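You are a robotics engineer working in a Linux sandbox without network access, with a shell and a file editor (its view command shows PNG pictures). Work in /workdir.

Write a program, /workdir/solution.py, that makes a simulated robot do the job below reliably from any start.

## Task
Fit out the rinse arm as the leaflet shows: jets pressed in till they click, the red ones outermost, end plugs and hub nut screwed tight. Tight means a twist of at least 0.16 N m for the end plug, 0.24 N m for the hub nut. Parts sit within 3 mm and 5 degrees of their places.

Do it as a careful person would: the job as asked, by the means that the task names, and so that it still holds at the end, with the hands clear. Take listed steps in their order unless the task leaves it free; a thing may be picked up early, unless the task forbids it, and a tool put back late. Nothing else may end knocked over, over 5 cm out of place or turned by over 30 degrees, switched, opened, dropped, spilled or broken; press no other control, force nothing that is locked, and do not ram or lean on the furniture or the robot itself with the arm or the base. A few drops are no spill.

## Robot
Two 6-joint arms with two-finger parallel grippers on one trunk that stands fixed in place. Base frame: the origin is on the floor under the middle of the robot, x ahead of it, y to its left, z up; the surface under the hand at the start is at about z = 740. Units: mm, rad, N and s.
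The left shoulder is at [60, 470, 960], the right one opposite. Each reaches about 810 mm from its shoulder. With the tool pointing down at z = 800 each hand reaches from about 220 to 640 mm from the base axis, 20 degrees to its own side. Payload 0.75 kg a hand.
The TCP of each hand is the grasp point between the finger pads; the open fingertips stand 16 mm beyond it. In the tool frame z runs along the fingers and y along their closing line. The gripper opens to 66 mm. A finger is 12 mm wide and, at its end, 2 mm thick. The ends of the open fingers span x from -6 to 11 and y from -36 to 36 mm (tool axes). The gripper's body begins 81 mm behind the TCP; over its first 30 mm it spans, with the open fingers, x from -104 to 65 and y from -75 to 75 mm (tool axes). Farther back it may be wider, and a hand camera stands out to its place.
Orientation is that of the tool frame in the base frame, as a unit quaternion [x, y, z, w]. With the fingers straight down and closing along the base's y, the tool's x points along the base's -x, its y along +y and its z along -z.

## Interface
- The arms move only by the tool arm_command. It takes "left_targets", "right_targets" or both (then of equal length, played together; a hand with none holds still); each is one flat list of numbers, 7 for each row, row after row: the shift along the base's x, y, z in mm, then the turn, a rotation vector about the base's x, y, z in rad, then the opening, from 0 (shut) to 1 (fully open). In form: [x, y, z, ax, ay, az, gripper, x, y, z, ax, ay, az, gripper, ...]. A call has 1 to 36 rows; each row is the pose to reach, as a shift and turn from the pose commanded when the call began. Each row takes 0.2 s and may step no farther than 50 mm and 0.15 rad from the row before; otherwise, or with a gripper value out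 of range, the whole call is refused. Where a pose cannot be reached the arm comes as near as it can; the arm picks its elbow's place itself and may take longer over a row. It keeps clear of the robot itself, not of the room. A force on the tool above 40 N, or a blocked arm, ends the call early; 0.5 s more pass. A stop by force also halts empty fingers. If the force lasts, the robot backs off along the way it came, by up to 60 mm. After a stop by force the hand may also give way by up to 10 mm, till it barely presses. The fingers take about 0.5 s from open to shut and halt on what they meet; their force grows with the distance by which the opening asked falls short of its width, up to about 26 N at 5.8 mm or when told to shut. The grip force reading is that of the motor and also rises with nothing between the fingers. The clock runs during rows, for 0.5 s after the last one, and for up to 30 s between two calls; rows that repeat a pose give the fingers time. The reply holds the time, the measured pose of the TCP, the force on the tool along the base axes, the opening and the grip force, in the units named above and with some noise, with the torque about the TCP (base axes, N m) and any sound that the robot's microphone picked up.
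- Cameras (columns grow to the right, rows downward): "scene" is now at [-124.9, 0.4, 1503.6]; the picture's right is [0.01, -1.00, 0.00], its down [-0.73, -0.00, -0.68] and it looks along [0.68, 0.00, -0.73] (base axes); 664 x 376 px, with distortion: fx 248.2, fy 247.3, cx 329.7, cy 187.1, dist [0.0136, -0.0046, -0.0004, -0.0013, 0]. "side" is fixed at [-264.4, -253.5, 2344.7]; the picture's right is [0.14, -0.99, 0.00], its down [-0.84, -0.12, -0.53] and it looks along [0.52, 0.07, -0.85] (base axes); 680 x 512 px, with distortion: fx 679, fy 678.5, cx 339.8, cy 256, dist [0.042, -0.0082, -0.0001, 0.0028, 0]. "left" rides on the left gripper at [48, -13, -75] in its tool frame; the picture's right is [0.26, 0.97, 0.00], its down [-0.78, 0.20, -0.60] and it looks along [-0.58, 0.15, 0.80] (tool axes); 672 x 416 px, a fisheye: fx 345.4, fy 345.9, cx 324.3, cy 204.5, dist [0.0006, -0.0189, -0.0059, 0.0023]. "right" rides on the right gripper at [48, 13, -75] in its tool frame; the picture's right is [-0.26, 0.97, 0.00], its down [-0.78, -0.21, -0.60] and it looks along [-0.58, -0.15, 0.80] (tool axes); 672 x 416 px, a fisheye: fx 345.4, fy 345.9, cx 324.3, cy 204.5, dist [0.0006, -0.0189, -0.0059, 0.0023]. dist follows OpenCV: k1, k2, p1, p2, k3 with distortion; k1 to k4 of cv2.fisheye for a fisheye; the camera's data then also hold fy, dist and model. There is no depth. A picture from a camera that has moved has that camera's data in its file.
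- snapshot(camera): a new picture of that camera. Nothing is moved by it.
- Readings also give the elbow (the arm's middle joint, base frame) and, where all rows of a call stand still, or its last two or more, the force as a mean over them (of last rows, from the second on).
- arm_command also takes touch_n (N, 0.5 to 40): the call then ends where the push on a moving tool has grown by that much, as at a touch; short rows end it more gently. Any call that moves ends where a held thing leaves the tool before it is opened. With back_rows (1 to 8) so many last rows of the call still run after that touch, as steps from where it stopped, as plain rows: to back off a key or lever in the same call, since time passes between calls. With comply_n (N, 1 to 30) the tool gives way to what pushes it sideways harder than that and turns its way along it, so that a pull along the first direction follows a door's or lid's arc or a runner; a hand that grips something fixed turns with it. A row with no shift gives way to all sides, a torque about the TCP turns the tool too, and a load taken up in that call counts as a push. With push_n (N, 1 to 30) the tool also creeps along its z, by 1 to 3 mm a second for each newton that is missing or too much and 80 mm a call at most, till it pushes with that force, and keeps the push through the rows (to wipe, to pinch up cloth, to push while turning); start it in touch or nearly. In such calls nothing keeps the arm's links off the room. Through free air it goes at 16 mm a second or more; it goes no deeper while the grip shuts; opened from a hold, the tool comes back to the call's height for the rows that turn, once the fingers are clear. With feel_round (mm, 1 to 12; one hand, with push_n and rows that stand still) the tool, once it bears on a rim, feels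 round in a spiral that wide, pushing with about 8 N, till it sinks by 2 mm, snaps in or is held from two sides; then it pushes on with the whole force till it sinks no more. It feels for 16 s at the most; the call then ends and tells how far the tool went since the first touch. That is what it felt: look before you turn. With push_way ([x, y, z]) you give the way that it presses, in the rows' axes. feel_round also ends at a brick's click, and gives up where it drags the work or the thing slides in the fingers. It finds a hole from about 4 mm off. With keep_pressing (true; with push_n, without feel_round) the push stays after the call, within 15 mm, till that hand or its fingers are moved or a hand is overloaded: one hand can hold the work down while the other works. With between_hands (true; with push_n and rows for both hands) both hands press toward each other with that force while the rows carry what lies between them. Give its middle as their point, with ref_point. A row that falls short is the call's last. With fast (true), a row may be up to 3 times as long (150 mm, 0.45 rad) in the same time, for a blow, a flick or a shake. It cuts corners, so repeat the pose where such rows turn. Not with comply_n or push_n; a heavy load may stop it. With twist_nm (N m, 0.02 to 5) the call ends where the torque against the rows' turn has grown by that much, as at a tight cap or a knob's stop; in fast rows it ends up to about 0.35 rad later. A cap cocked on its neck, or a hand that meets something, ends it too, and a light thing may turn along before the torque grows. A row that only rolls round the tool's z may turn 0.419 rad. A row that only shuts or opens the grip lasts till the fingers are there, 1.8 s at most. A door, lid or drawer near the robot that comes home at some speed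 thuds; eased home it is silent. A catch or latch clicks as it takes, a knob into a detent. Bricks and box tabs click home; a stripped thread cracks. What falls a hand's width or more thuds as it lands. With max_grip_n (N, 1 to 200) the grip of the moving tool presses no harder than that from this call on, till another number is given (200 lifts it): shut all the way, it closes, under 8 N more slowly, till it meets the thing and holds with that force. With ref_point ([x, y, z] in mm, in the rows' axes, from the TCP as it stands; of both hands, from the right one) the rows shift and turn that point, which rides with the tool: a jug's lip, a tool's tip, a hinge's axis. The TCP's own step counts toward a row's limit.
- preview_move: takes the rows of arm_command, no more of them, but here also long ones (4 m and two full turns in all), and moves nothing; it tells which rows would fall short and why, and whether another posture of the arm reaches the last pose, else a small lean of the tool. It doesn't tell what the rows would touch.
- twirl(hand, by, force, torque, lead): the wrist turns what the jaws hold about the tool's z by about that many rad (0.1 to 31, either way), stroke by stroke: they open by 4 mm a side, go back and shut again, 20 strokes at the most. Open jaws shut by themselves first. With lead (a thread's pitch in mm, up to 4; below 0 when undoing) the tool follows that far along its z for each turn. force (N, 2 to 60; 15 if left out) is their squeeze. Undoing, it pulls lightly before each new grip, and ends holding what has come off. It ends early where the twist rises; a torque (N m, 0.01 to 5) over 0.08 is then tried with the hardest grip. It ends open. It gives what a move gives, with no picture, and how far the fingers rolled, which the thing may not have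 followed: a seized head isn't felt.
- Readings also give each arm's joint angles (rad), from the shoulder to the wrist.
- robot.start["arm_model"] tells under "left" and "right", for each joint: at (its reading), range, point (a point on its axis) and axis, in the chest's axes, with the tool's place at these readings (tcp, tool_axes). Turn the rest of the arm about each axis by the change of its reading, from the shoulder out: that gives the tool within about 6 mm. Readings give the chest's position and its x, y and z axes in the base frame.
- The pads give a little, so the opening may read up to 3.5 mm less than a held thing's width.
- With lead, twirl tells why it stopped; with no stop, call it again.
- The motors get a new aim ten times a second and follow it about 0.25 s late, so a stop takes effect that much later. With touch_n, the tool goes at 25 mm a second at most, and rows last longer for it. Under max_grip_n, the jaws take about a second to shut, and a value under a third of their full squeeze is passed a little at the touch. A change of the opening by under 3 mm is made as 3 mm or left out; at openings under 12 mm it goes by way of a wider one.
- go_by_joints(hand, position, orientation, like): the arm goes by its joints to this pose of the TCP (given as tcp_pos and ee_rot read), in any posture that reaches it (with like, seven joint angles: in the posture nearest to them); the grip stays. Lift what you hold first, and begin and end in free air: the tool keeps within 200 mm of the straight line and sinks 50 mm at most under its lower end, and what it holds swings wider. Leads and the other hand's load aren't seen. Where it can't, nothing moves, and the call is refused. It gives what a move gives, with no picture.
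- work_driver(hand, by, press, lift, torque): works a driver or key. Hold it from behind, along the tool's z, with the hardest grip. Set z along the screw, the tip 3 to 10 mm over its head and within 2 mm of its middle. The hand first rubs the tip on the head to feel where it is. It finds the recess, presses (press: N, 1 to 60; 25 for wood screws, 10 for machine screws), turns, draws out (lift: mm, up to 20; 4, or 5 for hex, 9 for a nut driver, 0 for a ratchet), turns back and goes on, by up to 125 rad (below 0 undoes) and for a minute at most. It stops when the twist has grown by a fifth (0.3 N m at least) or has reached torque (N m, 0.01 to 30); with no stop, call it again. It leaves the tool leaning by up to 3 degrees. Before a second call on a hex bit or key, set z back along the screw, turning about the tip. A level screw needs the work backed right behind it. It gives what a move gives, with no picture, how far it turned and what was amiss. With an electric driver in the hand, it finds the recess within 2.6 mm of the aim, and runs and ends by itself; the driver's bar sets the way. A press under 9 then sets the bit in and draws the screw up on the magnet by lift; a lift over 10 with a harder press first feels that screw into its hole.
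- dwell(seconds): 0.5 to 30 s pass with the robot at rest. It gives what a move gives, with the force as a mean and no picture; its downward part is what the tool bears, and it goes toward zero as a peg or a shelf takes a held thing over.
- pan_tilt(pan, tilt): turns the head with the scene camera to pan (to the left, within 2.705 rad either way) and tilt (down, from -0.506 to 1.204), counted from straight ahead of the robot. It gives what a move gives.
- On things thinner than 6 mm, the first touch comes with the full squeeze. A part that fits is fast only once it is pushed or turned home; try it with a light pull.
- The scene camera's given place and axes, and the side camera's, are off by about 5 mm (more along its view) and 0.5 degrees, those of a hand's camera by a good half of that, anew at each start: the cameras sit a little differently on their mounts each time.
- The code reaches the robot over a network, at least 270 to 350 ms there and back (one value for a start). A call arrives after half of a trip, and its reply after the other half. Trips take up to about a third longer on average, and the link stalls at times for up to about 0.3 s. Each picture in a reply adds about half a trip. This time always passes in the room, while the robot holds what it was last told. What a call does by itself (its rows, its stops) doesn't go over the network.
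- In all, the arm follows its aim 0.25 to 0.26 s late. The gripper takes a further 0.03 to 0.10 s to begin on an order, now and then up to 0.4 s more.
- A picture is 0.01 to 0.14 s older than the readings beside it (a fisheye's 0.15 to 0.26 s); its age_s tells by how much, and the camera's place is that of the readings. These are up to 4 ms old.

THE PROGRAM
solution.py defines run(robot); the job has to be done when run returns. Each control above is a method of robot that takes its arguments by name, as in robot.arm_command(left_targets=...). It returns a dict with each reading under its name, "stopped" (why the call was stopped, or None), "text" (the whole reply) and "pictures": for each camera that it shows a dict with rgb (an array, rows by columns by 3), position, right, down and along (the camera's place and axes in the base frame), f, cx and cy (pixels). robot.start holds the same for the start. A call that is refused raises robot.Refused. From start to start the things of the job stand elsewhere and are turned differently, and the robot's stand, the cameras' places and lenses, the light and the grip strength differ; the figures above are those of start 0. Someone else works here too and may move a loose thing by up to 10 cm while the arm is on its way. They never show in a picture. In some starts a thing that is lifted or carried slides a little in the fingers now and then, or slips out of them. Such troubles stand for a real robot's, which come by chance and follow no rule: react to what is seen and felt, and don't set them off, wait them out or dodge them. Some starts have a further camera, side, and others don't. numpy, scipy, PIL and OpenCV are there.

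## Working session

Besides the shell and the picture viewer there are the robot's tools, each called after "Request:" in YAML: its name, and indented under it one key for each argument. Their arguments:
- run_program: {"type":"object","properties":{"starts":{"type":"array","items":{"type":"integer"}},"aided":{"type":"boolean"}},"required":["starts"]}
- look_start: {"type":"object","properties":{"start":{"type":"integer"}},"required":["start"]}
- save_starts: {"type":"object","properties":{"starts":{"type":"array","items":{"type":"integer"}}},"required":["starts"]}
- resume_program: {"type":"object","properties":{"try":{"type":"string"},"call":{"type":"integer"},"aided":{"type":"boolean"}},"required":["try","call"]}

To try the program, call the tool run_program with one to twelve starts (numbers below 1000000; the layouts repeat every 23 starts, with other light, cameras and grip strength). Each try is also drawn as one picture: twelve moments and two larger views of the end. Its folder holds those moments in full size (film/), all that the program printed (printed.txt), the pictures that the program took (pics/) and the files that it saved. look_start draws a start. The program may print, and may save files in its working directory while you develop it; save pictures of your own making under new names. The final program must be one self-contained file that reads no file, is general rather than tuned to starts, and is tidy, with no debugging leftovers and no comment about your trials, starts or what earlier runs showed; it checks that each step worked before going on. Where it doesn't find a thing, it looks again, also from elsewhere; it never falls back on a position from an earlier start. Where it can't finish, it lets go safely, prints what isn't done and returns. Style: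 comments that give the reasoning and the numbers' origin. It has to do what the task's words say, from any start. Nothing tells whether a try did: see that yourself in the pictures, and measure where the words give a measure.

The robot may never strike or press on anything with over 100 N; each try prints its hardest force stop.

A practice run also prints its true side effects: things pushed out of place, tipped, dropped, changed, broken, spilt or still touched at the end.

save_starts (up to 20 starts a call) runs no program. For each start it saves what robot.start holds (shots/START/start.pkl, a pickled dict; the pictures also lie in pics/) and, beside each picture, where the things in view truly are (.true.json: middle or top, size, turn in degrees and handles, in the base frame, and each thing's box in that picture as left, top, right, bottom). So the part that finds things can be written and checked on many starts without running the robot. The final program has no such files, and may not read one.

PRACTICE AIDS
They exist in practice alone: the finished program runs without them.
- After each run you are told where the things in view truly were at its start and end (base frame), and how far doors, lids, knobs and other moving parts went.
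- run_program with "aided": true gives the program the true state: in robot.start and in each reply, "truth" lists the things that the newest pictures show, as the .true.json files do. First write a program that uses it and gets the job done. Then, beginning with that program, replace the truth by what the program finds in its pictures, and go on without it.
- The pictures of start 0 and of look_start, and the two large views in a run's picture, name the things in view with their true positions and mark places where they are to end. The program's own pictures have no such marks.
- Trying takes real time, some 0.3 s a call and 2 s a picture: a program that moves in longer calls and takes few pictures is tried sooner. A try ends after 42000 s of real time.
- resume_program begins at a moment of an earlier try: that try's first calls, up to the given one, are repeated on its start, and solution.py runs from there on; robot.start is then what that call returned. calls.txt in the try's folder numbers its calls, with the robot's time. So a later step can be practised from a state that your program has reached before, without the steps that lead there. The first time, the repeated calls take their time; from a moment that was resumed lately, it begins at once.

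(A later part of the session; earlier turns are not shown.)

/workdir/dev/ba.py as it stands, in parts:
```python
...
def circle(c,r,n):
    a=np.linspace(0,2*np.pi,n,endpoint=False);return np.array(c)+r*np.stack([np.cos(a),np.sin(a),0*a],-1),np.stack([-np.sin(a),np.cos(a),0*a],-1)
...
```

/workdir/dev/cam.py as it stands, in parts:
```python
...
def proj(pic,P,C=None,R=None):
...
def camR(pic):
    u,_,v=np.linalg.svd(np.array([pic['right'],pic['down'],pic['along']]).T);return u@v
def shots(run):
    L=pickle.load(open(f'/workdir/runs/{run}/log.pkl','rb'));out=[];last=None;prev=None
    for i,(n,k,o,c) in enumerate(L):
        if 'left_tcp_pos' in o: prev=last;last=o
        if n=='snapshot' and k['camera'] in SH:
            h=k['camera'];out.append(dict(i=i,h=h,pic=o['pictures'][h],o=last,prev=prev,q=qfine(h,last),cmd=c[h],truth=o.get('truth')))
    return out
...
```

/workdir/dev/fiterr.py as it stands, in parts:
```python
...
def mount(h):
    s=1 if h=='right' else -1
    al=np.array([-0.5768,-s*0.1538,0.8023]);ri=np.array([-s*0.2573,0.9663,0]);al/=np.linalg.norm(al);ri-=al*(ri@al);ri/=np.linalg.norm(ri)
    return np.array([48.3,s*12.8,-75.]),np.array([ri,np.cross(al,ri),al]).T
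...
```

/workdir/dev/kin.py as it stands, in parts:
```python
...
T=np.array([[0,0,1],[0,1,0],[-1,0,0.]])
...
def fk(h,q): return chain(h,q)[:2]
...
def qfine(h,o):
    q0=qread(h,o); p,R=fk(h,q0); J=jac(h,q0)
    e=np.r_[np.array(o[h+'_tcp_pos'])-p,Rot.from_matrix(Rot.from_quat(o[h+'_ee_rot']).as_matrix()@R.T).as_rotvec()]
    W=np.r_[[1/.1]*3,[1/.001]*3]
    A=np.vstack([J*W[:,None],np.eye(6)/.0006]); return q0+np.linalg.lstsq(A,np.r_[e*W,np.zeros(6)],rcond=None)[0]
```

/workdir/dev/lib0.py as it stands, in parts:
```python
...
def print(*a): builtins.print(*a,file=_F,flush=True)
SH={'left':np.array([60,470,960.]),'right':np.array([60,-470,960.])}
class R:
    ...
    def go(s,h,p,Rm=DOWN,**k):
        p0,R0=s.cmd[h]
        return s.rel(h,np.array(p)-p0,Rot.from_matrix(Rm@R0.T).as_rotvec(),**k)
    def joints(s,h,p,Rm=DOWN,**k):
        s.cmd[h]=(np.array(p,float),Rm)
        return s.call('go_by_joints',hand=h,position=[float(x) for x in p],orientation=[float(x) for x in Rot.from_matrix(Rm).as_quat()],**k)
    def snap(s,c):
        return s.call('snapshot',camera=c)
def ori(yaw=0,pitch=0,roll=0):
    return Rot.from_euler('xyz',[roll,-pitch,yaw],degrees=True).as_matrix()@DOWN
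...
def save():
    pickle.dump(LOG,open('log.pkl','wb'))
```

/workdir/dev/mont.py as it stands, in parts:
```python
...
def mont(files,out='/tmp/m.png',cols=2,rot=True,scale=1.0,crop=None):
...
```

View /tmp/m.png

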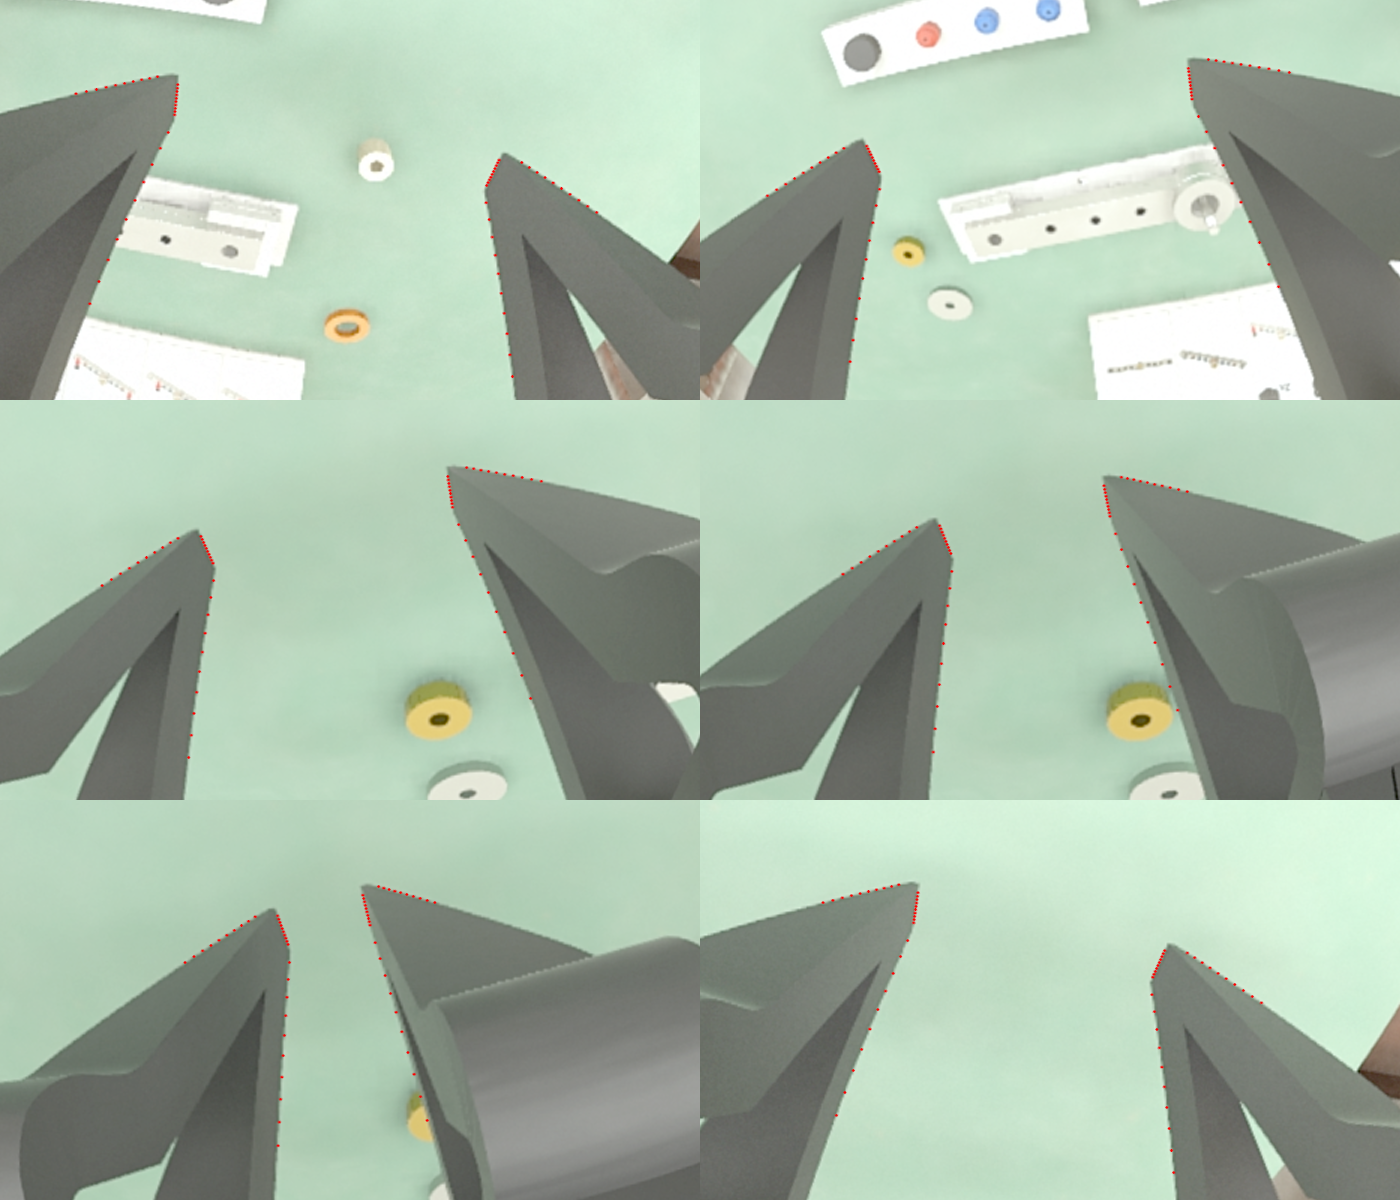

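```bash
cd /workdir/dev; python3 -c "
from cam import *
from fiterr import mount
np.set_printoptions(precision=2,suppress=True,linewidth=200)
for run in ('005_start0','005_start3'):
  S=shots(run)
  for h in SH:
    D=[]
    for s in S:
        if s['h']!=h: continue
        p,R=fk(h,s['q']);mp,mR=mount(h)
        D.append(np.r_[R.T@(s['pic']['position']-p),Rot.from_matrix(R.T@camR(s['pic'])@mR.T).as_rotvec()*1000])
    D=np.array(D);print(run,h,D.mean(0),D.std(0));print(D[-5:].std(0))
"
cd /workdir; cat dev/kin.py dev/lib0.py > solution.py; cat >> solution.py <<'EOF'
def run(robot):
    r=R(robot)
    r.joints('right',[380,-300,950]); r.joints('left',[400,100,950])
    for p,y,pi in [([420,60,900],-30,0),([420,-20,880],-45,10),([400,50,860],-20,0)]:
        r.go('left',p,ori(y,pi),hold=2); r.snap('left')
    r.go('left',[350,250,950])
    for p,y,pi in [([420,-200,950],0,0),([540,-250,860],60,0),([400,-200,880],0,0)]:
        r.go('right',p,ori(y,pi),hold=2); r.snap('right')
    r.go('right',[380,-130,860],ori(0,0),g=0.4)
    r.go('left',[380,60,900],ori(-90,45),hold=2)
    for y in (0,30,60,90,120,150,180):
        r.go('right',[380,-130,860],ori(y,0),hold=2); r.snap('left')
    for y in (90,0,-30,-60,-90,-120):
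        r.go('right',[380,-130,860],ori(y,0),hold=2); r.snap('left')
    save()
EOF
```

```text
005_start0 left [ 49.94 -12.1  -74.95   0.61  -0.92   1.59] [0.29 0.92 0.62 0.4  0.5  0.49]
[0.12 0.1  0.12 0.36 0.5  0.23]
005_start0 right [ 48.72  12.75 -74.92   0.09  -0.7   -0.12] [0.17 0.36 0.16 0.5  0.55 0.63]
[0.07 0.08 0.15 0.23 0.22 0.37]
005_start3 left [ 48.75 -14.03 -74.66   0.84  -0.94   2.54] [0.6  0.32 0.25 0.56 0.44 0.59]
[0.04 0.1  0.14 0.18 0.19 0.22]
005_start3 right [ 48.37  12.48 -74.82   0.27  -0.46   0.87] [0.21 0.17 0.19 0.52 0.62 0.45]
[0.1  0.09 0.11 0.27 0.39 0.43]
```

Request:
run_program:
  starts: [0]
  aided: true

```text
start 0: the program ran to its end; ended at 75 s after 43 calls; force stops 0; side effects: none; picture: runs/007_start0/film.png
truly, at the start (base frame, mm): bearing bush middle [490.0, 129.0, 750.0], turned -87.0 degrees; hub seal middle [687.0, 166.0, 744.0], turned -125.0 degrees; hub cover middle [687.0, -425.0, 744.0], turned -95.0 degrees; red drive jet middle [386.0, -105.0, 760.0], turned -88.0 degrees; blue fan jet middle [384.0, -60.0, 760.0], turned -88.0 degrees; blue fan jet middle [388.0, -150.0, 760.0], turned -88.0 degrees; blue fan jet middle [396.0, -284.0, 760.0], turned -93.0 degrees; blue fan jet middle [398.0, -239.0, 760.0], turned -93.0 degrees; red drive jet middle [394.0, -329.0, 760.0], turned -93.0 degrees; end plug middle [382.0, -5.0, 759.0], turned -88.0 degrees; end plug middle [391.0, -384.0, 759.0], turned -93.0 degrees; hub nut middle [599.0, -435.0, 747.0], turned -127.0 degrees; left jet rack middle [385.0, -75.0, 748.0], turned -88.0 degrees; right jet rack middle [395.0, -314.0, 748.0], turned -93.0 degrees; rinse arm middle [585.0, -150.0, 785.0], turned -90.0 degrees
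truly, at the end (base frame, mm): bearing bush middle [490.0, 129.0, 750.0], turned -87.0 degrees; hub seal middle [687.0, 166.0, 744.0], turned -125.0 degrees; hub cover middle [687.0, -425.0, 744.0], turned -95.0 degrees; red drive jet middle [386.0, -105.0, 760.0], turned -88.0 degrees; blue fan jet middle [384.0, -60.0, 760.0], turned -88.0 degrees; blue fan jet middle [388.0, -150.0, 760.0], turned -88.0 degrees; blue fan jet middle [396.0, -284.0, 760.0], turned -93.0 degrees; blue fan jet middle [398.0, -239.0, 760.0], turned -93.0 degrees; red drive jet middle [394.0, -329.0, 760.0], turned -93.0 degrees; end plug middle [382.0, -5.0, 759.0], turned -88.0 degrees; end plug middle [391.0, -384.0, 759.0], turned -93.0 degrees; hub nut middle [599.0, -435.0, 747.0], turned -127.0 degrees; left jet rack middle [385.0, -75.0, 748.0], turned -88.0 degrees; right jet rack middle [395.0, -314.0, 748.0], turned -93.0 degrees; rinse arm middle [585.0, -150.0, 785.0], turned -90.0 degrees
```

```bash
cd /workdir; ls; ls dev runs; cat dev/kin.py; cat dev/lib0.py
```

```text
dev
pics
runs
shots
solution.py
start0
truths.txt
dev:
ba.py
ba_005_start0.pkl
ba_005_start3.pkl
cam.py
fitdyn.py
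fitdyn2.py
fitdyn3.py
fiterr.py
fitfing.py
kin.py
lib0.py
mont.py

runs:
003_start0
004_start0
005_start0
005_start3
006_start0
006_start3
006_start7
007_start0
import numpy as np
from scipy.spatial.transform import Rotation as Rot
SH={'left':np.array([60,470,960.]),'right':np.array([60,-470,960.])}
SG={'left':np.array([-1,1,1,-1,1,-1.]),'right':np.ones(6)}
UP=np.array([60,0,300.]); L2=300.; L3=199.7
T=np.array([[0,0,1],[0,1,0],[-1,0,0.]])
def rx(a): c,s=np.cos(a),np.sin(a); return np.array([[1,0,0],[0,c,-s],[0,s,c]])
def ry(a): c,s=np.cos(a),np.sin(a); return np.array([[c,0,s],[0,1,0],[-s,0,c]])
def rz(a): c,s=np.cos(a),np.sin(a); return np.array([[c,-s,0],[s,c,0],[0,0,1]])
def chain(h,q):
    R1=rz(q[0]); e=SH[h]+R1@ry(q[1])@UP
    R3=R1@ry(q[1]+q[2]-np.pi/2); w=e+R3[:,0]*L2
    R4=R3@rx(q[3]); R5=R4@ry(q[4]); R6=R5@rx(q[5])
    p=w+R6[:,0]*L3
    ax=np.array([[0,0,1],R1[:,1],R1[:,1],R3[:,0],R4[:,1],R5[:,0]])
    pt=np.array([SH[h],SH[h],e,w,w,w])
    return p,R6@T,ax,pt
def fk(h,q): return chain(h,q)[:2]
def jac(h,q):
    p,R,ax,pt=chain(h,q)
    return np.vstack([np.cross(ax,p-pt).T,ax.T])
def ik(h,p,R):
    w=p-R[:,2]*L3-SH[h]; a1=np.arctan2(w[1],w[0]); r=np.hypot(w[0],w[1]); d=np.linalg.norm(w); L1=np.linalg.norm(UP)
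    c=(d*d-L1*L1-L2*L2)/(2*L1*L2)
    if c>1: return None
    b=np.arccos(c); el=np.arctan2(r,w[2])-np.arctan2(L2*np.sin(b),L1+L2*np.cos(b))
    o=np.arctan2(UP[0],UP[2]); a2=el-o; a3=b+o
    M=(rz(a1)@ry(a2+a3-np.pi/2)).T@R@T.T
    a5=np.arccos(np.clip(M[0,0],-1,1)); a4=np.arctan2(M[1,0],-M[2,0]); a6=np.arctan2(M[0,1],M[0,2])
    return np.array([a1,a2,a3,a4,a5,a6])
def qread(h,o): return np.delete(np.array(o[h+'_joint angles']),2)*SG[h]
def qfine(h,o):
    q0=qread(h,o); p,R=fk(h,q0); J=jac(h,q0)
    e=np.r_[np.array(o[h+'_tcp_pos'])-p,Rot.from_matrix(Rot.from_quat(o[h+'_ee_rot']).as_matrix()@R.T).as_rotvec()]
    W=np.r_[[1/.1]*3,[1/.001]*3]
    A=np.vstack([J*W[:,None],np.eye(6)/.0006]); return q0+np.linalg.lstsq(A,np.r_[e*W,np.zeros(6)],rcond=None)[0]
import numpy as np, cv2, pickle, time
from scipy.spatial.transform import Rotation as Rot
DOWN = np.array([[-1,0,0],[0,1,0],[0,0,-1.]])
LOG=[]
import builtins
_F=open('log.txt','w')
def print(*a): builtins.print(*a,file=_F,flush=True)
SH={'left':np.array([60,470,960.]),'right':np.array([60,-470,960.])}
class R:
    def __init__(s, robot):
        s.r=robot; s.last=robot.start; s.grip={h:min(1,robot.start[h+'_finger_gap']/66) for h in SH}
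        s.cmd={h:s.pose(h) for h in SH}
        LOG.append(('start',{},robot.start,dict(s.cmd)))
    def pose(s,h):
        return np.array(s.last[h+'_tcp_pos']), Rot.from_quat(s.last[h+'_ee_rot']).as_matrix()
    def call(s,name,**k):
        t=time.time()
        out=getattr(s.r,name)(**k)
        if 'left_tcp_pos' in out: s.last=out
        h=k.get('hand') or ('left' if 'left_targets' in k else 'right')
        if 'commanded pose is now the measured' in out['text']: s.cmd[h]=s.pose(h)
        LOG.append((name,k,out,dict(s.cmd)))
        if name!='snapshot':
            p,Rm=s.pose(h)
            print(len(LOG)-1,name,{a:b for a,b in k.items() if 'targets' not in a and a not in('position','orientation','like')},'t',out.get('t'),'p',p,'err',np.round(p-s.cmd[h][0],1),np.round(np.degrees(Rot.from_matrix(Rm@s.cmd[h][1].T).as_rotvec()),1),'F',out.get(h+'_force'),out.get(h+'_ft_torque'),'g',out.get(h+'_finger_gap'),out.get(h+'_finger_force'),'q',out.get(h+'_joint angles'))
            for l in out['text'].split('\n'):
                if not l.startswith(('t:','left_','right_','chest','head','left joints','right joints','stops so')): print('      >>',l)
        return out
    def rel(s,h,d=(0,0,0),rv=(0,0,0),g=None,step=25,rstep=0.1,hold=0,**k):
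        d=np.array(d,float); rv=np.array(rv,float)
        if g is not None: s.grip[h]=g
        n=max(1,int(np.ceil(max(np.linalg.norm(d)/step,np.linalg.norm(rv)/rstep))))
        rows=[]
        for i in list(range(1,n+1))+[n]*hold:
            rows+= list(d*i/n)+list(rv*i/n)+[s.grip[h]]
        s.cmd[h]=(s.cmd[h][0]+d,Rot.from_rotvec(rv).as_matrix()@s.cmd[h][1])
        return s.call('arm_command',**{h+'_targets':[float(x) for x in rows]},**k)
    def go(s,h,p,Rm=DOWN,**k):
        p0,R0=s.cmd[h]
        return s.rel(h,np.array(p)-p0,Rot.from_matrix(Rm@R0.T).as_rotvec(),**k)
    def joints(s,h,p,Rm=DOWN,**k):
        s.cmd[h]=(np.array(p,float),Rm)
        return s.call('go_by_joints',hand=h,position=[float(x) for x in p],orientation=[float(x) for x in Rot.from_matrix(Rm).as_quat()],**k)
    def snap(s,c):
        return s.call('snapshot',camera=c)
def ori(yaw=0,pitch=0,roll=0):
    return Rot.from_euler('xyz',[roll,-pitch,yaw],degrees=True).as_matrix()@DOWN
def radial(h,p): return np.degrees(np.arctan2(p[1]-SH[h][1],p[0]-SH[h][0]))
def save():
    pickle.dump(LOG,open('log.pkl','wb'))
```

```bash
cd /workdir; cat dev/cam.py dev/mont.py; cat dev/fiterr.py; head -c 3000 truths.txt; ls runs/007_start0/pics
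```

```text
import numpy as np,cv2,pickle,sys
sys.path.insert(0,'/workdir/dev')
from kin import *
def proj(pic,P,C=None,R=None):
    C=pic['position'] if C is None else C
    R=np.array([pic['right'],pic['down'],pic['along']]).T if R is None else R
    X=(np.asarray(P,float)-C)@R; k=pic['dist']
    if pic['model']=='fisheye':
        r=np.hypot(X[...,0],X[...,1]); th=np.arctan2(r,X[...,2]); t2=th*th
        s=th*(1+t2*(k[0]+t2*(k[1]+t2*(k[2]+t2*k[3]))))/np.maximum(r,1e-9)
        x,y=X[...,0]*s,X[...,1]*s
    else:
        a,b=X[...,0]/X[...,2],X[...,1]/X[...,2]; r2=a*a+b*b; s=1+r2*(k[0]+r2*(k[1]+r2*k[4]))
        x=a*s+2*k[2]*a*b+k[3]*(r2+2*a*a); y=b*s+k[2]*(r2+2*b*b)+2*k[3]*a*b
    return np.stack([x*pic['f']+pic['cx'],y*pic['fy']+pic['cy']],-1)
def rays(pic,uv):
    uv=np.asarray(uv,float);x=(uv[...,0]-pic['cx'])/pic['f'];y=(uv[...,1]-pic['cy'])/pic['fy'];k=pic['dist']
    rd=np.maximum(np.hypot(x,y),1e-9);th=rd.copy()
    for i in range(8):
        t2=th*th;th=rd/(1+t2*(k[0]+t2*(k[1]+t2*(k[2]+t2*k[3]))))
    return np.stack([x/rd*np.sin(th),y/rd*np.sin(th),np.cos(th)],-1)
def camR(pic):
    u,_,v=np.linalg.svd(np.array([pic['right'],pic['down'],pic['along']]).T);return u@v
def shots(run):
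    L=pickle.load(open(f'/workdir/runs/{run}/log.pkl','rb'));out=[];last=None;prev=None
    for i,(n,k,o,c) in enumerate(L):
        if 'left_tcp_pos' in o: prev=last;last=o
        if n=='snapshot' and k['camera'] in SH:
            h=k['camera'];out.append(dict(i=i,h=h,pic=o['pictures'][h],o=last,prev=prev,q=qfine(h,last),cmd=c[h],truth=o.get('truth')))
    return out
def circ(c,r,n=40):
    a=np.linspace(0,2*np.pi,n,endpoint=False);return np.array(c)+r*np.stack([np.cos(a),np.sin(a),0*a],-1)
def draw(im,uv,col=(0,0,255),s=1):
    for p in np.reshape(uv,(-1,2)):
        if np.all(np.abs(p)<5000): cv2.circle(im,(int((p[0]+.5)*s*16-8),int((p[1]+.5)*s*16-8)),12,col,-1,cv2.LINE_AA,4)
import sys,cv2,numpy as np,os
def mont(files,out='/tmp/m.png',cols=2,rot=True,scale=1.0,crop=None):
    ims=[]
    for f in files:
        im=cv2.imread(f) if isinstance(f,str) else f
        if crop: im=im[crop[1]:crop[3],crop[0]:crop[2]]
        if rot: im=cv2.rotate(im,cv2.ROTATE_180)
        im=cv2.resize(im,None,fx=scale,fy=scale,interpolation=cv2.INTER_CUBIC)
        if isinstance(f,str): cv2.putText(im,os.path.basename(f)[:-4],(3,14),0,0.5,(255,0,255),1)
        ims.append(im)
    h=max(i.shape[0] for i in ims);w=max(i.shape[1] for i in ims)
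    ims=[cv2.copyMakeBorder(i,0,h-i.shape[0],0,w-i.shape[1],0) for i in ims]
    while len(ims)%cols: ims.append(np.zeros_like(ims[0]))
    cv2.imwrite(out,np.vstack([np.hstack(ims[i:i+cols]) for i in range(0,len(ims),cols)]))
if __name__=='__main__':
    import argparse
    a=argparse.ArgumentParser();a.add_argument('f',nargs='+');a.add_argument('-o',default='/tmp/m.png');a.add_argument('-c',type=int,default=2);a.add_argument('-s',type=float,default=1);a.add_argument('-n',action='store_true');a.add_argument('--crop',type=int,nargs=4)
    a=a.parse_args();mont(a.f,a.o,a.c,not a.n,a.s,a.crop)
from cam import *
from scipy.optimize import least_squares
np.set_printoptions(precision=2,suppress=True,linewidth=200)
def mount(h):
    s=1 if h=='right' else -1
    al=np.array([-0.5768,-s*0.1538,0.8023]);ri=np.array([-s*0.2573,0.9663,0]);al/=np.linalg.norm(al);ri-=al*(ri@al);ri/=np.linalg.norm(ri)
    return np.array([48.3,s*12.8,-75.]),np.array([ri,np.cross(al,ri),al]).T
def grav(h,q):
    p,R,ax,pt=chain(h,q);z=np.array([0,0,-1.])
    ms=[((pt[1]+pt[2])/2,0.8,1),((pt[2]+pt[3])/2,0.9,2),(pt[3]+R[:,2]*80,0.9,5)]
    return np.array([sum(m*9.81*ax[j]@np.cross(c-pt[j],z) for c,m,l in ms if l>=j)/1000 for j in range(6)])
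def predict(s,th,use):
    h=s['h'];q=s['q']+th[:6]/100+th[12:18]/100*grav(h,s['q'])*use[0]+th[18:24]/100*s['dir']*use[1]
    p,R=fk(h,q);R=R@Rot.from_rotvec(th[24:27]/100*use[2]).as_matrix();mp,mR=mount(h)
    return p+R@(mp+th[6:9]),R@Rot.from_rotvec(th[9:12]/100).as_matrix()@mR
def err(s,th,use):
    C,R=predict(s,th,use);return np.r_[s['C']-C,Rot.from_matrix(s['R']@R.T).as_rotvec()*100]
if __name__=='__main__':
  for run in sys.argv[1:]:
    S,g=pickle.load(open(f'ba_{run}.pkl','rb'))
    for h in SH:
        Sh=[s for s in S if s['h']==h]
        for s in Sh:
            s['dir']=np.sign(s['q']-qfine(h,s['prev']))
            s['W']=np.linalg.cholesky(np.linalg.inv(np.linalg.inv(s['H']+np.eye(6)*1e-3)*4+np.diag([.3,.3,.3,.1,.1,.1])**2)).T
        for use in [(0,0,0),(1,0,0),(0,1,0),(1,1,0),(1,1,1)]:
            sig=np.r_[[4]*6,[3]*3,[.5]*3,[1]*6,[1]*6,[5]*3]
            r=least_squares(lambda th:np.r_[np.concatenate([s['W']@err(s,th,use) for s in Sh]),th/sig],np.zeros(27),loss='soft_l1')
            E=np.array([err(s,r.x,use) for s in Sh])
            print(run,h,use,'cost %.0f/%d'%(2*r.cost,6*len(Sh)),np.median(np.abs(E),0)*1.5);print('    off',r.x[:6],'mount',r.x[6:12],'flex',r.x[12:18],'play',r.x[18:24],r.x[24:])
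== 0 [349.5, 44.5, 1002.1] [348.0, -230.9, 1050.6] [-0.0, -0.0, 960.0] [0.005, 0.82] [1.0, 0.0004, 0.0]
    bearing bush [490.0, 129.0, 750.0] [25.0, 25.0, 20.0] -87.0 [740.0, 760.0]
    blue fan jet [384.0, -60.0, 760.0] [18.0, 18.0, 25.0] -88.0 [748.0, 773.0]
    blue fan jet [388.0, -150.0, 760.0] [18.0, 18.0, 25.0] -88.0 [748.0, 773.0]
    blue fan jet [396.0, -284.0, 760.0] [18.0, 18.0, 25.0] -93.0 [748.0, 773.0]
    blue fan jet [398.0, -239.0, 760.0] [18.0, 18.0, 25.0] -93.0 [748.0, 773.0]
    end plug [382.0, -5.0, 759.0] [28.0, 28.0, 22.0] -88.0 [748.0, 770.0]
    end plug [391.0, -384.0, 759.0] [28.0, 28.0, 22.0] -93.0 [748.0, 770.0]
    hub cover [687.0, -425.0, 744.0] [50.0, 50.0, 8.0] -95.0 [740.0, 748.0]
    hub nut [599.0, -435.0, 747.0] [32.0, 32.0, 15.0] -127.0 [740.0, 755.0]
    hub seal [687.0, 166.0, 744.0] [44.0, 44.0, 9.0] -125.0 [740.0, 749.0]
    left jet rack [385.0, -75.0, 748.0] [200.0, 50.0, 16.0] -88.0 [740.0, 756.0]
    red drive jet [386.0, -105.0, 760.0] [18.0, 18.0, 25.0] -88.0 [748.0, 773.0]
    red drive jet [394.0, -329.0, 760.0] [18.0, 18.0, 25.0] -93.0 [748.0, 773.0]
    right jet rack [395.0, -314.0, 748.0] [200.0, 50.0, 16.0] -93.0 [740.0, 756.0]
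    rinse arm [585.0, -150.0, 785.0] [420.0, 54.0, 62.0] -90.0 [754.0, 816.0]
== 1 [339.8, 94.6, 967.6] [339.1, -244.4, 1090.3] [-0.0, -0.1, 960.1] [-0.38, 0.785] [1.0, 0.0004, 0.0]
    bearing bush [556.0, 140.0, 750.0] [25.0, 25.0, 20.0] -81.0 [740.0, 760.0]
    blue fan jet [403.0, -145.0, 760.0] [18.0, 18.0, 25.0] -109.0 [748.0, 773.0]
    blue fan jet [412.0, -264.0, 760.0] [18.0, 18.0, 25.0] -66.0 [748.0, 773.0]
    blue fan jet [431.0, -305.0, 760.0] [18.0, 18.0, 25.0] -66.0 [748.0, 773.0]
    blue fan jet [432.0, -59.0, 760.0] [18.0, 18.0, 25.0] -109.0 [748.0, 773.0]
    end plug [449.0, -7.0, 759.0] [28.0, 28.0, 22.0] -109.0 [748.0, 770.0]
    end plug [472.0, -396.0, 759.0] [28.0, 28.0, 22.0] -66.0 [748.0, 770.0]
    hub cover [686.0, -492.0, 744.0] [50.0, 50.0, 8.0] -103.0 [740.0, 748.0]
    hub nut [514.0, -485.0, 747.0] [32.0, 32.0, 15.0] -126.0 [740.0, 755.0]
    hub seal [651.0, 155.0, 744.0] [44.0, 44.0, 9.0] -73.0 [740.0, 749.0]
    left jet rack [427.0, -74.0, 748.0] [200.0, 50.0, 16.0] -109.0 [740.0, 756.0]
    red drive jet [417.0, -102.0, 760.0] [18.0, 18.0, 25.0] -109.0 [748.0, 773.0]
    red drive jet [449.0, -346.0, 760.0] [18.0, 18.0, 25.0] -66.0 [748.0, 773.0]
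    right jet rack [443.0, -332.0, 748.0] [200.0, 50.0, 16.0] -66.0 [740.0, 756.0]
    rinse arm [585.0, -150.0, 785.0] [420.0, 54.0, 62.0] -90.0 [754.0, 816.0]
== 2 [263.9, 118.7, 1079.1] [269.7, -102.8, 1082.3] [0.0, 0.0, 959.9] [-0.086, 0.916] [1.0, 0.0, 0.0]
    bearing bush [533.0, 206.0, 750.0] [25.0, 25.0, 20.0] -106.0 [740.0, 760.0]
    blue fan jet [416.0, -301.0, 760.0] [18.0, 18.0, 25.0] -95.0 [748.0, 773.0]
    blue fan jet [420.0, -257.0, 760.0] [18.0, 18.0, 25.0] -95.0 [748.0, 773.0]
    blue fan jet [431.0, 60.0, 760.0] [18.0, 18.0, 25.0] -79.0 [748.0, 773.0]
    blue 000_left.json
000_left.png
000_right.json
000_right.png
000_scene.json
000_scene.png
000_side.json
000_side.png
005_left.json
005_left.png
007_left.json
007_left.png
010_left.json
010_left.png
014_right.json
014_right.png
016_right.json
016_right.png
019_right.json
019_right.png
024_left.json
024_left.png
026_left.json
026_left.png
029_left.json
029_left.png
031_left.json
031_left.png
034_left.json
034_left.png
036_left.json
036_left.png
039_left.json
039_left.png
042_left.json
042_left.png
045_left.json
045_left.png
047_left.json
047_left.png
050_left.json
050_left.png
052_left.json
052_left.png
055_left.json
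055_left.png
```

```bash
cd /workdir; P=runs/007_start0/pics; python dev/mont.py $P/024_left.png $P/029_left.png $P/031_left.png $P/039_left.png $P/045_left.png $P/052_left.png -c 2 -o /tmp/m.png; python dev/mont.py $P/005_left.png $P/007_left.png $P/010_left.png $P/014_right.png $P/016_right.png $P/019_right.png -c 2 -o /tmp/m2.png; cat solution.py | sed -n '/^def run/,$p'
```

```text
def run(robot):
    r=R(robot)
    r.joints('right',[380,-300,950]); r.joints('left',[400,100,950])
    for p,y,pi in [([420,60,900],-30,0),([420,-20,880],-45,10),([400,50,860],-20,0)]:
        r.go('left',p,ori(y,pi),hold=2); r.snap('left')
    r.go('left',[350,250,950])
    for p,y,pi in [([420,-200,950],0,0),([540,-250,860],60,0),([400,-200,880],0,0)]:
        r.go('right',p,ori(y,pi),hold=2); r.snap('right')
    r.go('right',[380,-130,860],ori(0,0),g=0.4)
    r.go('left',[380,60,900],ori(-90,45),hold=2)
    for y in (0,30,60,90,120,150,180):
        r.go('right',[380,-130,860],ori(y,0),hold=2); r.snap('left')
    for y in (90,0,-30,-60,-90,-120):
        r.go('right',[380,-130,860],ori(y,0),hold=2); r.snap('left')
    save()
```

View /tmp/m.png

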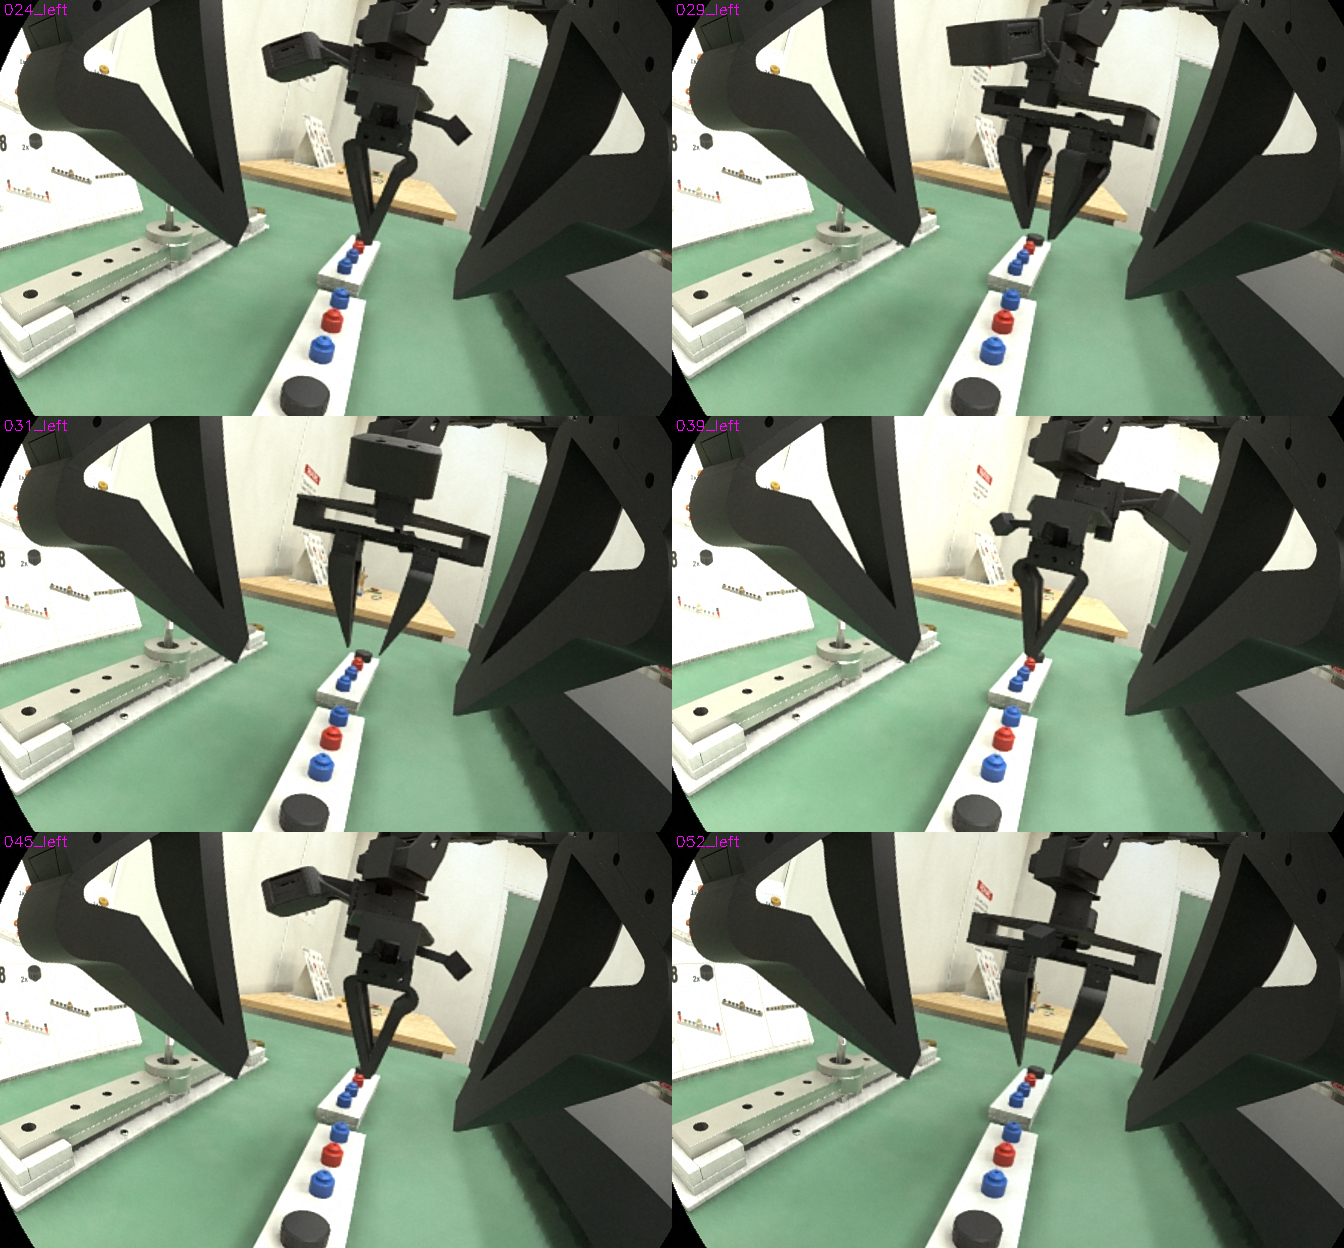

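View /tmp/m2.png

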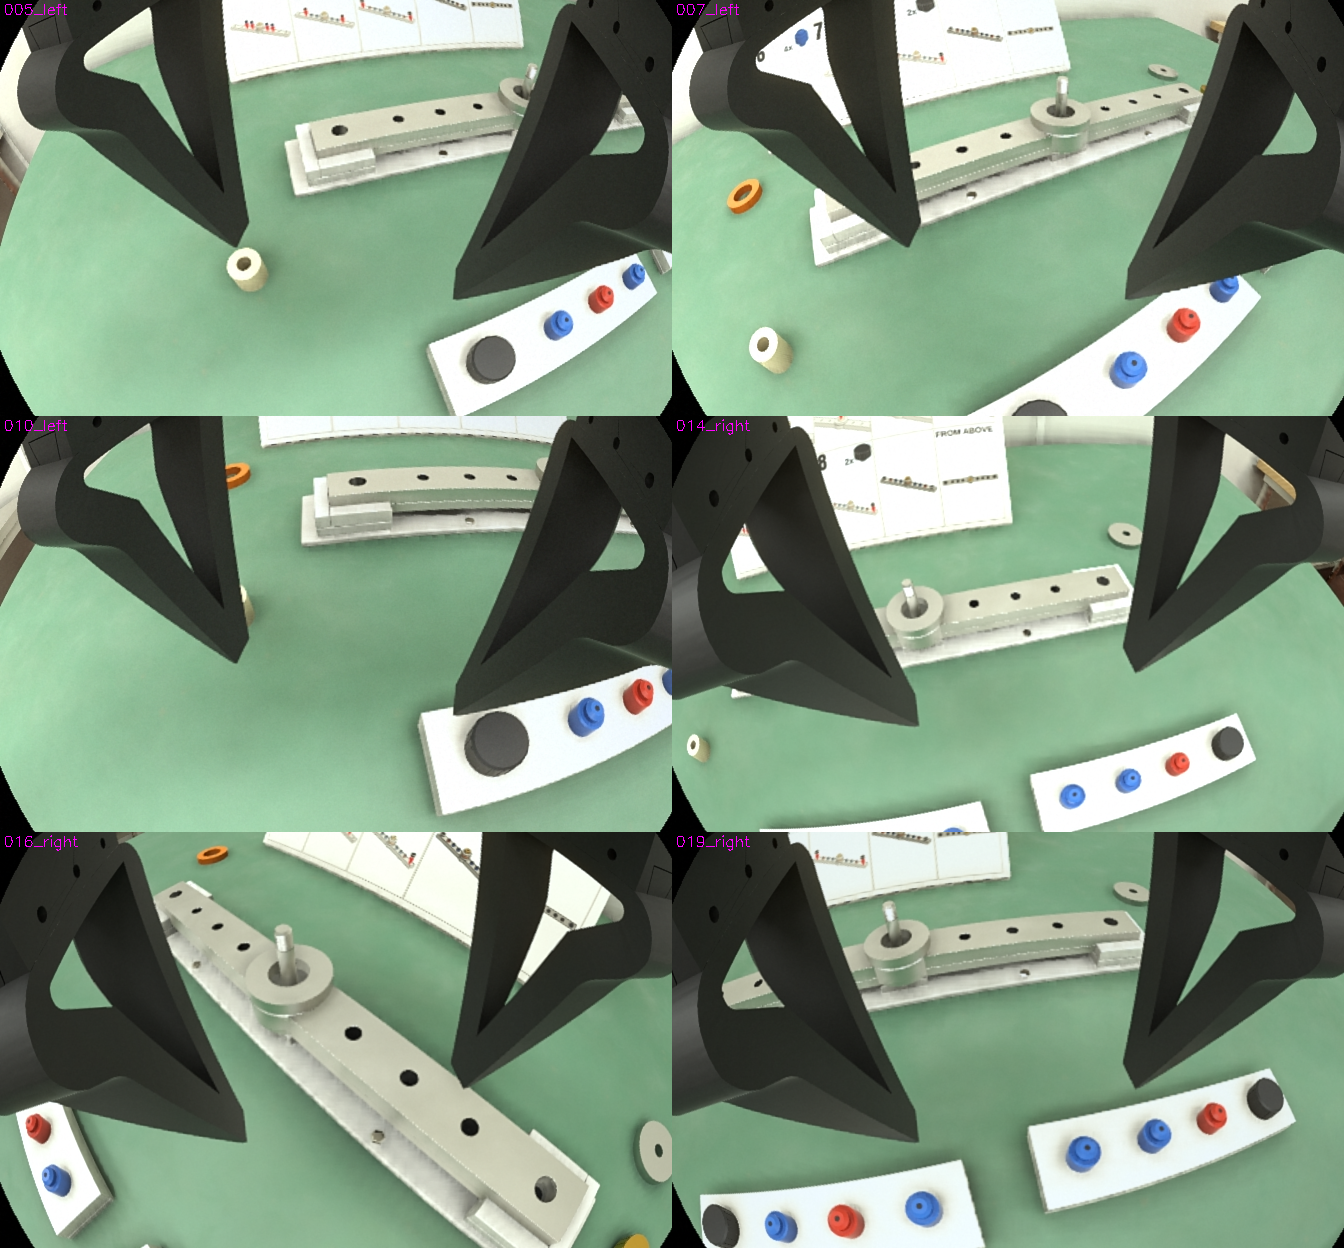

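View /workdir/start0/pics/000_side.png

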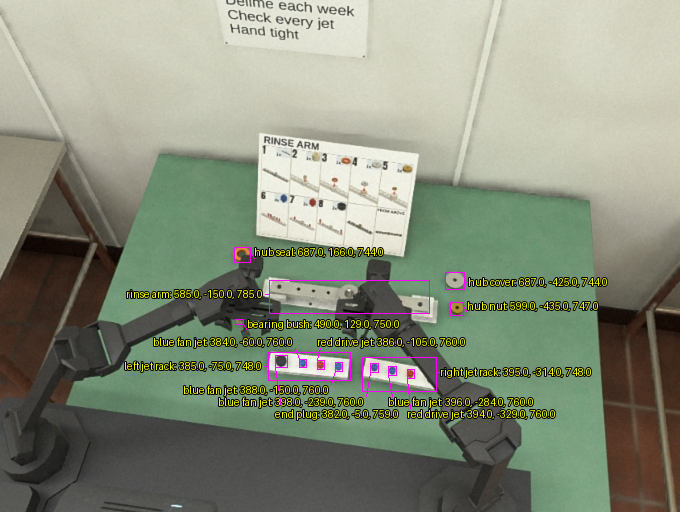

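```bash
cd /workdir/dev; cat > grid.py <<'E'
from cam import *
from mont import mont
S=[s for s in shots('007_start0') if s['h']=='left']
out=[]
for s in S:
    if s['i'] not in (23,30,44,51,22,29,43,50): pass
S=S[3:]
print([s['i'] for s in S])
for k,(plane,anch) in {0:('xz',None),3:('yz',None)}.items():
    s=S[k];pic=s['pic'];p,R=fk('right',qfine('right',s['o']))
    im=cv2.resize(pic['rgb'][...,::-1],None,fx=3,fy=3,interpolation=cv2.INTER_CUBIC)
    im=np.clip((im/255.)**.55*255,0,255).astype(np.uint8)
    for a in range(-120,121,20):
        for z in range(-200,21,20):
            P=np.array([a,0,z]) if plane=='xz' else np.array([0,a,z])
            uv=proj(pic,p+R@P)*3+1
            cv2.circle(im,tuple(np.int32(uv)),3 if (a==0 or z==0 or z==-100) else 2,(0,0,255) if (a==0 or z==0 or z==-100) else (0,255,255),-1)
    out.append(im[380:1248,560:1400])
mont(out,cols=2)
E
python grid.py
```

```text
[19, 21, 23, 25, 27, 29, 31, 33, 35, 37, 39, 41, 43]
```

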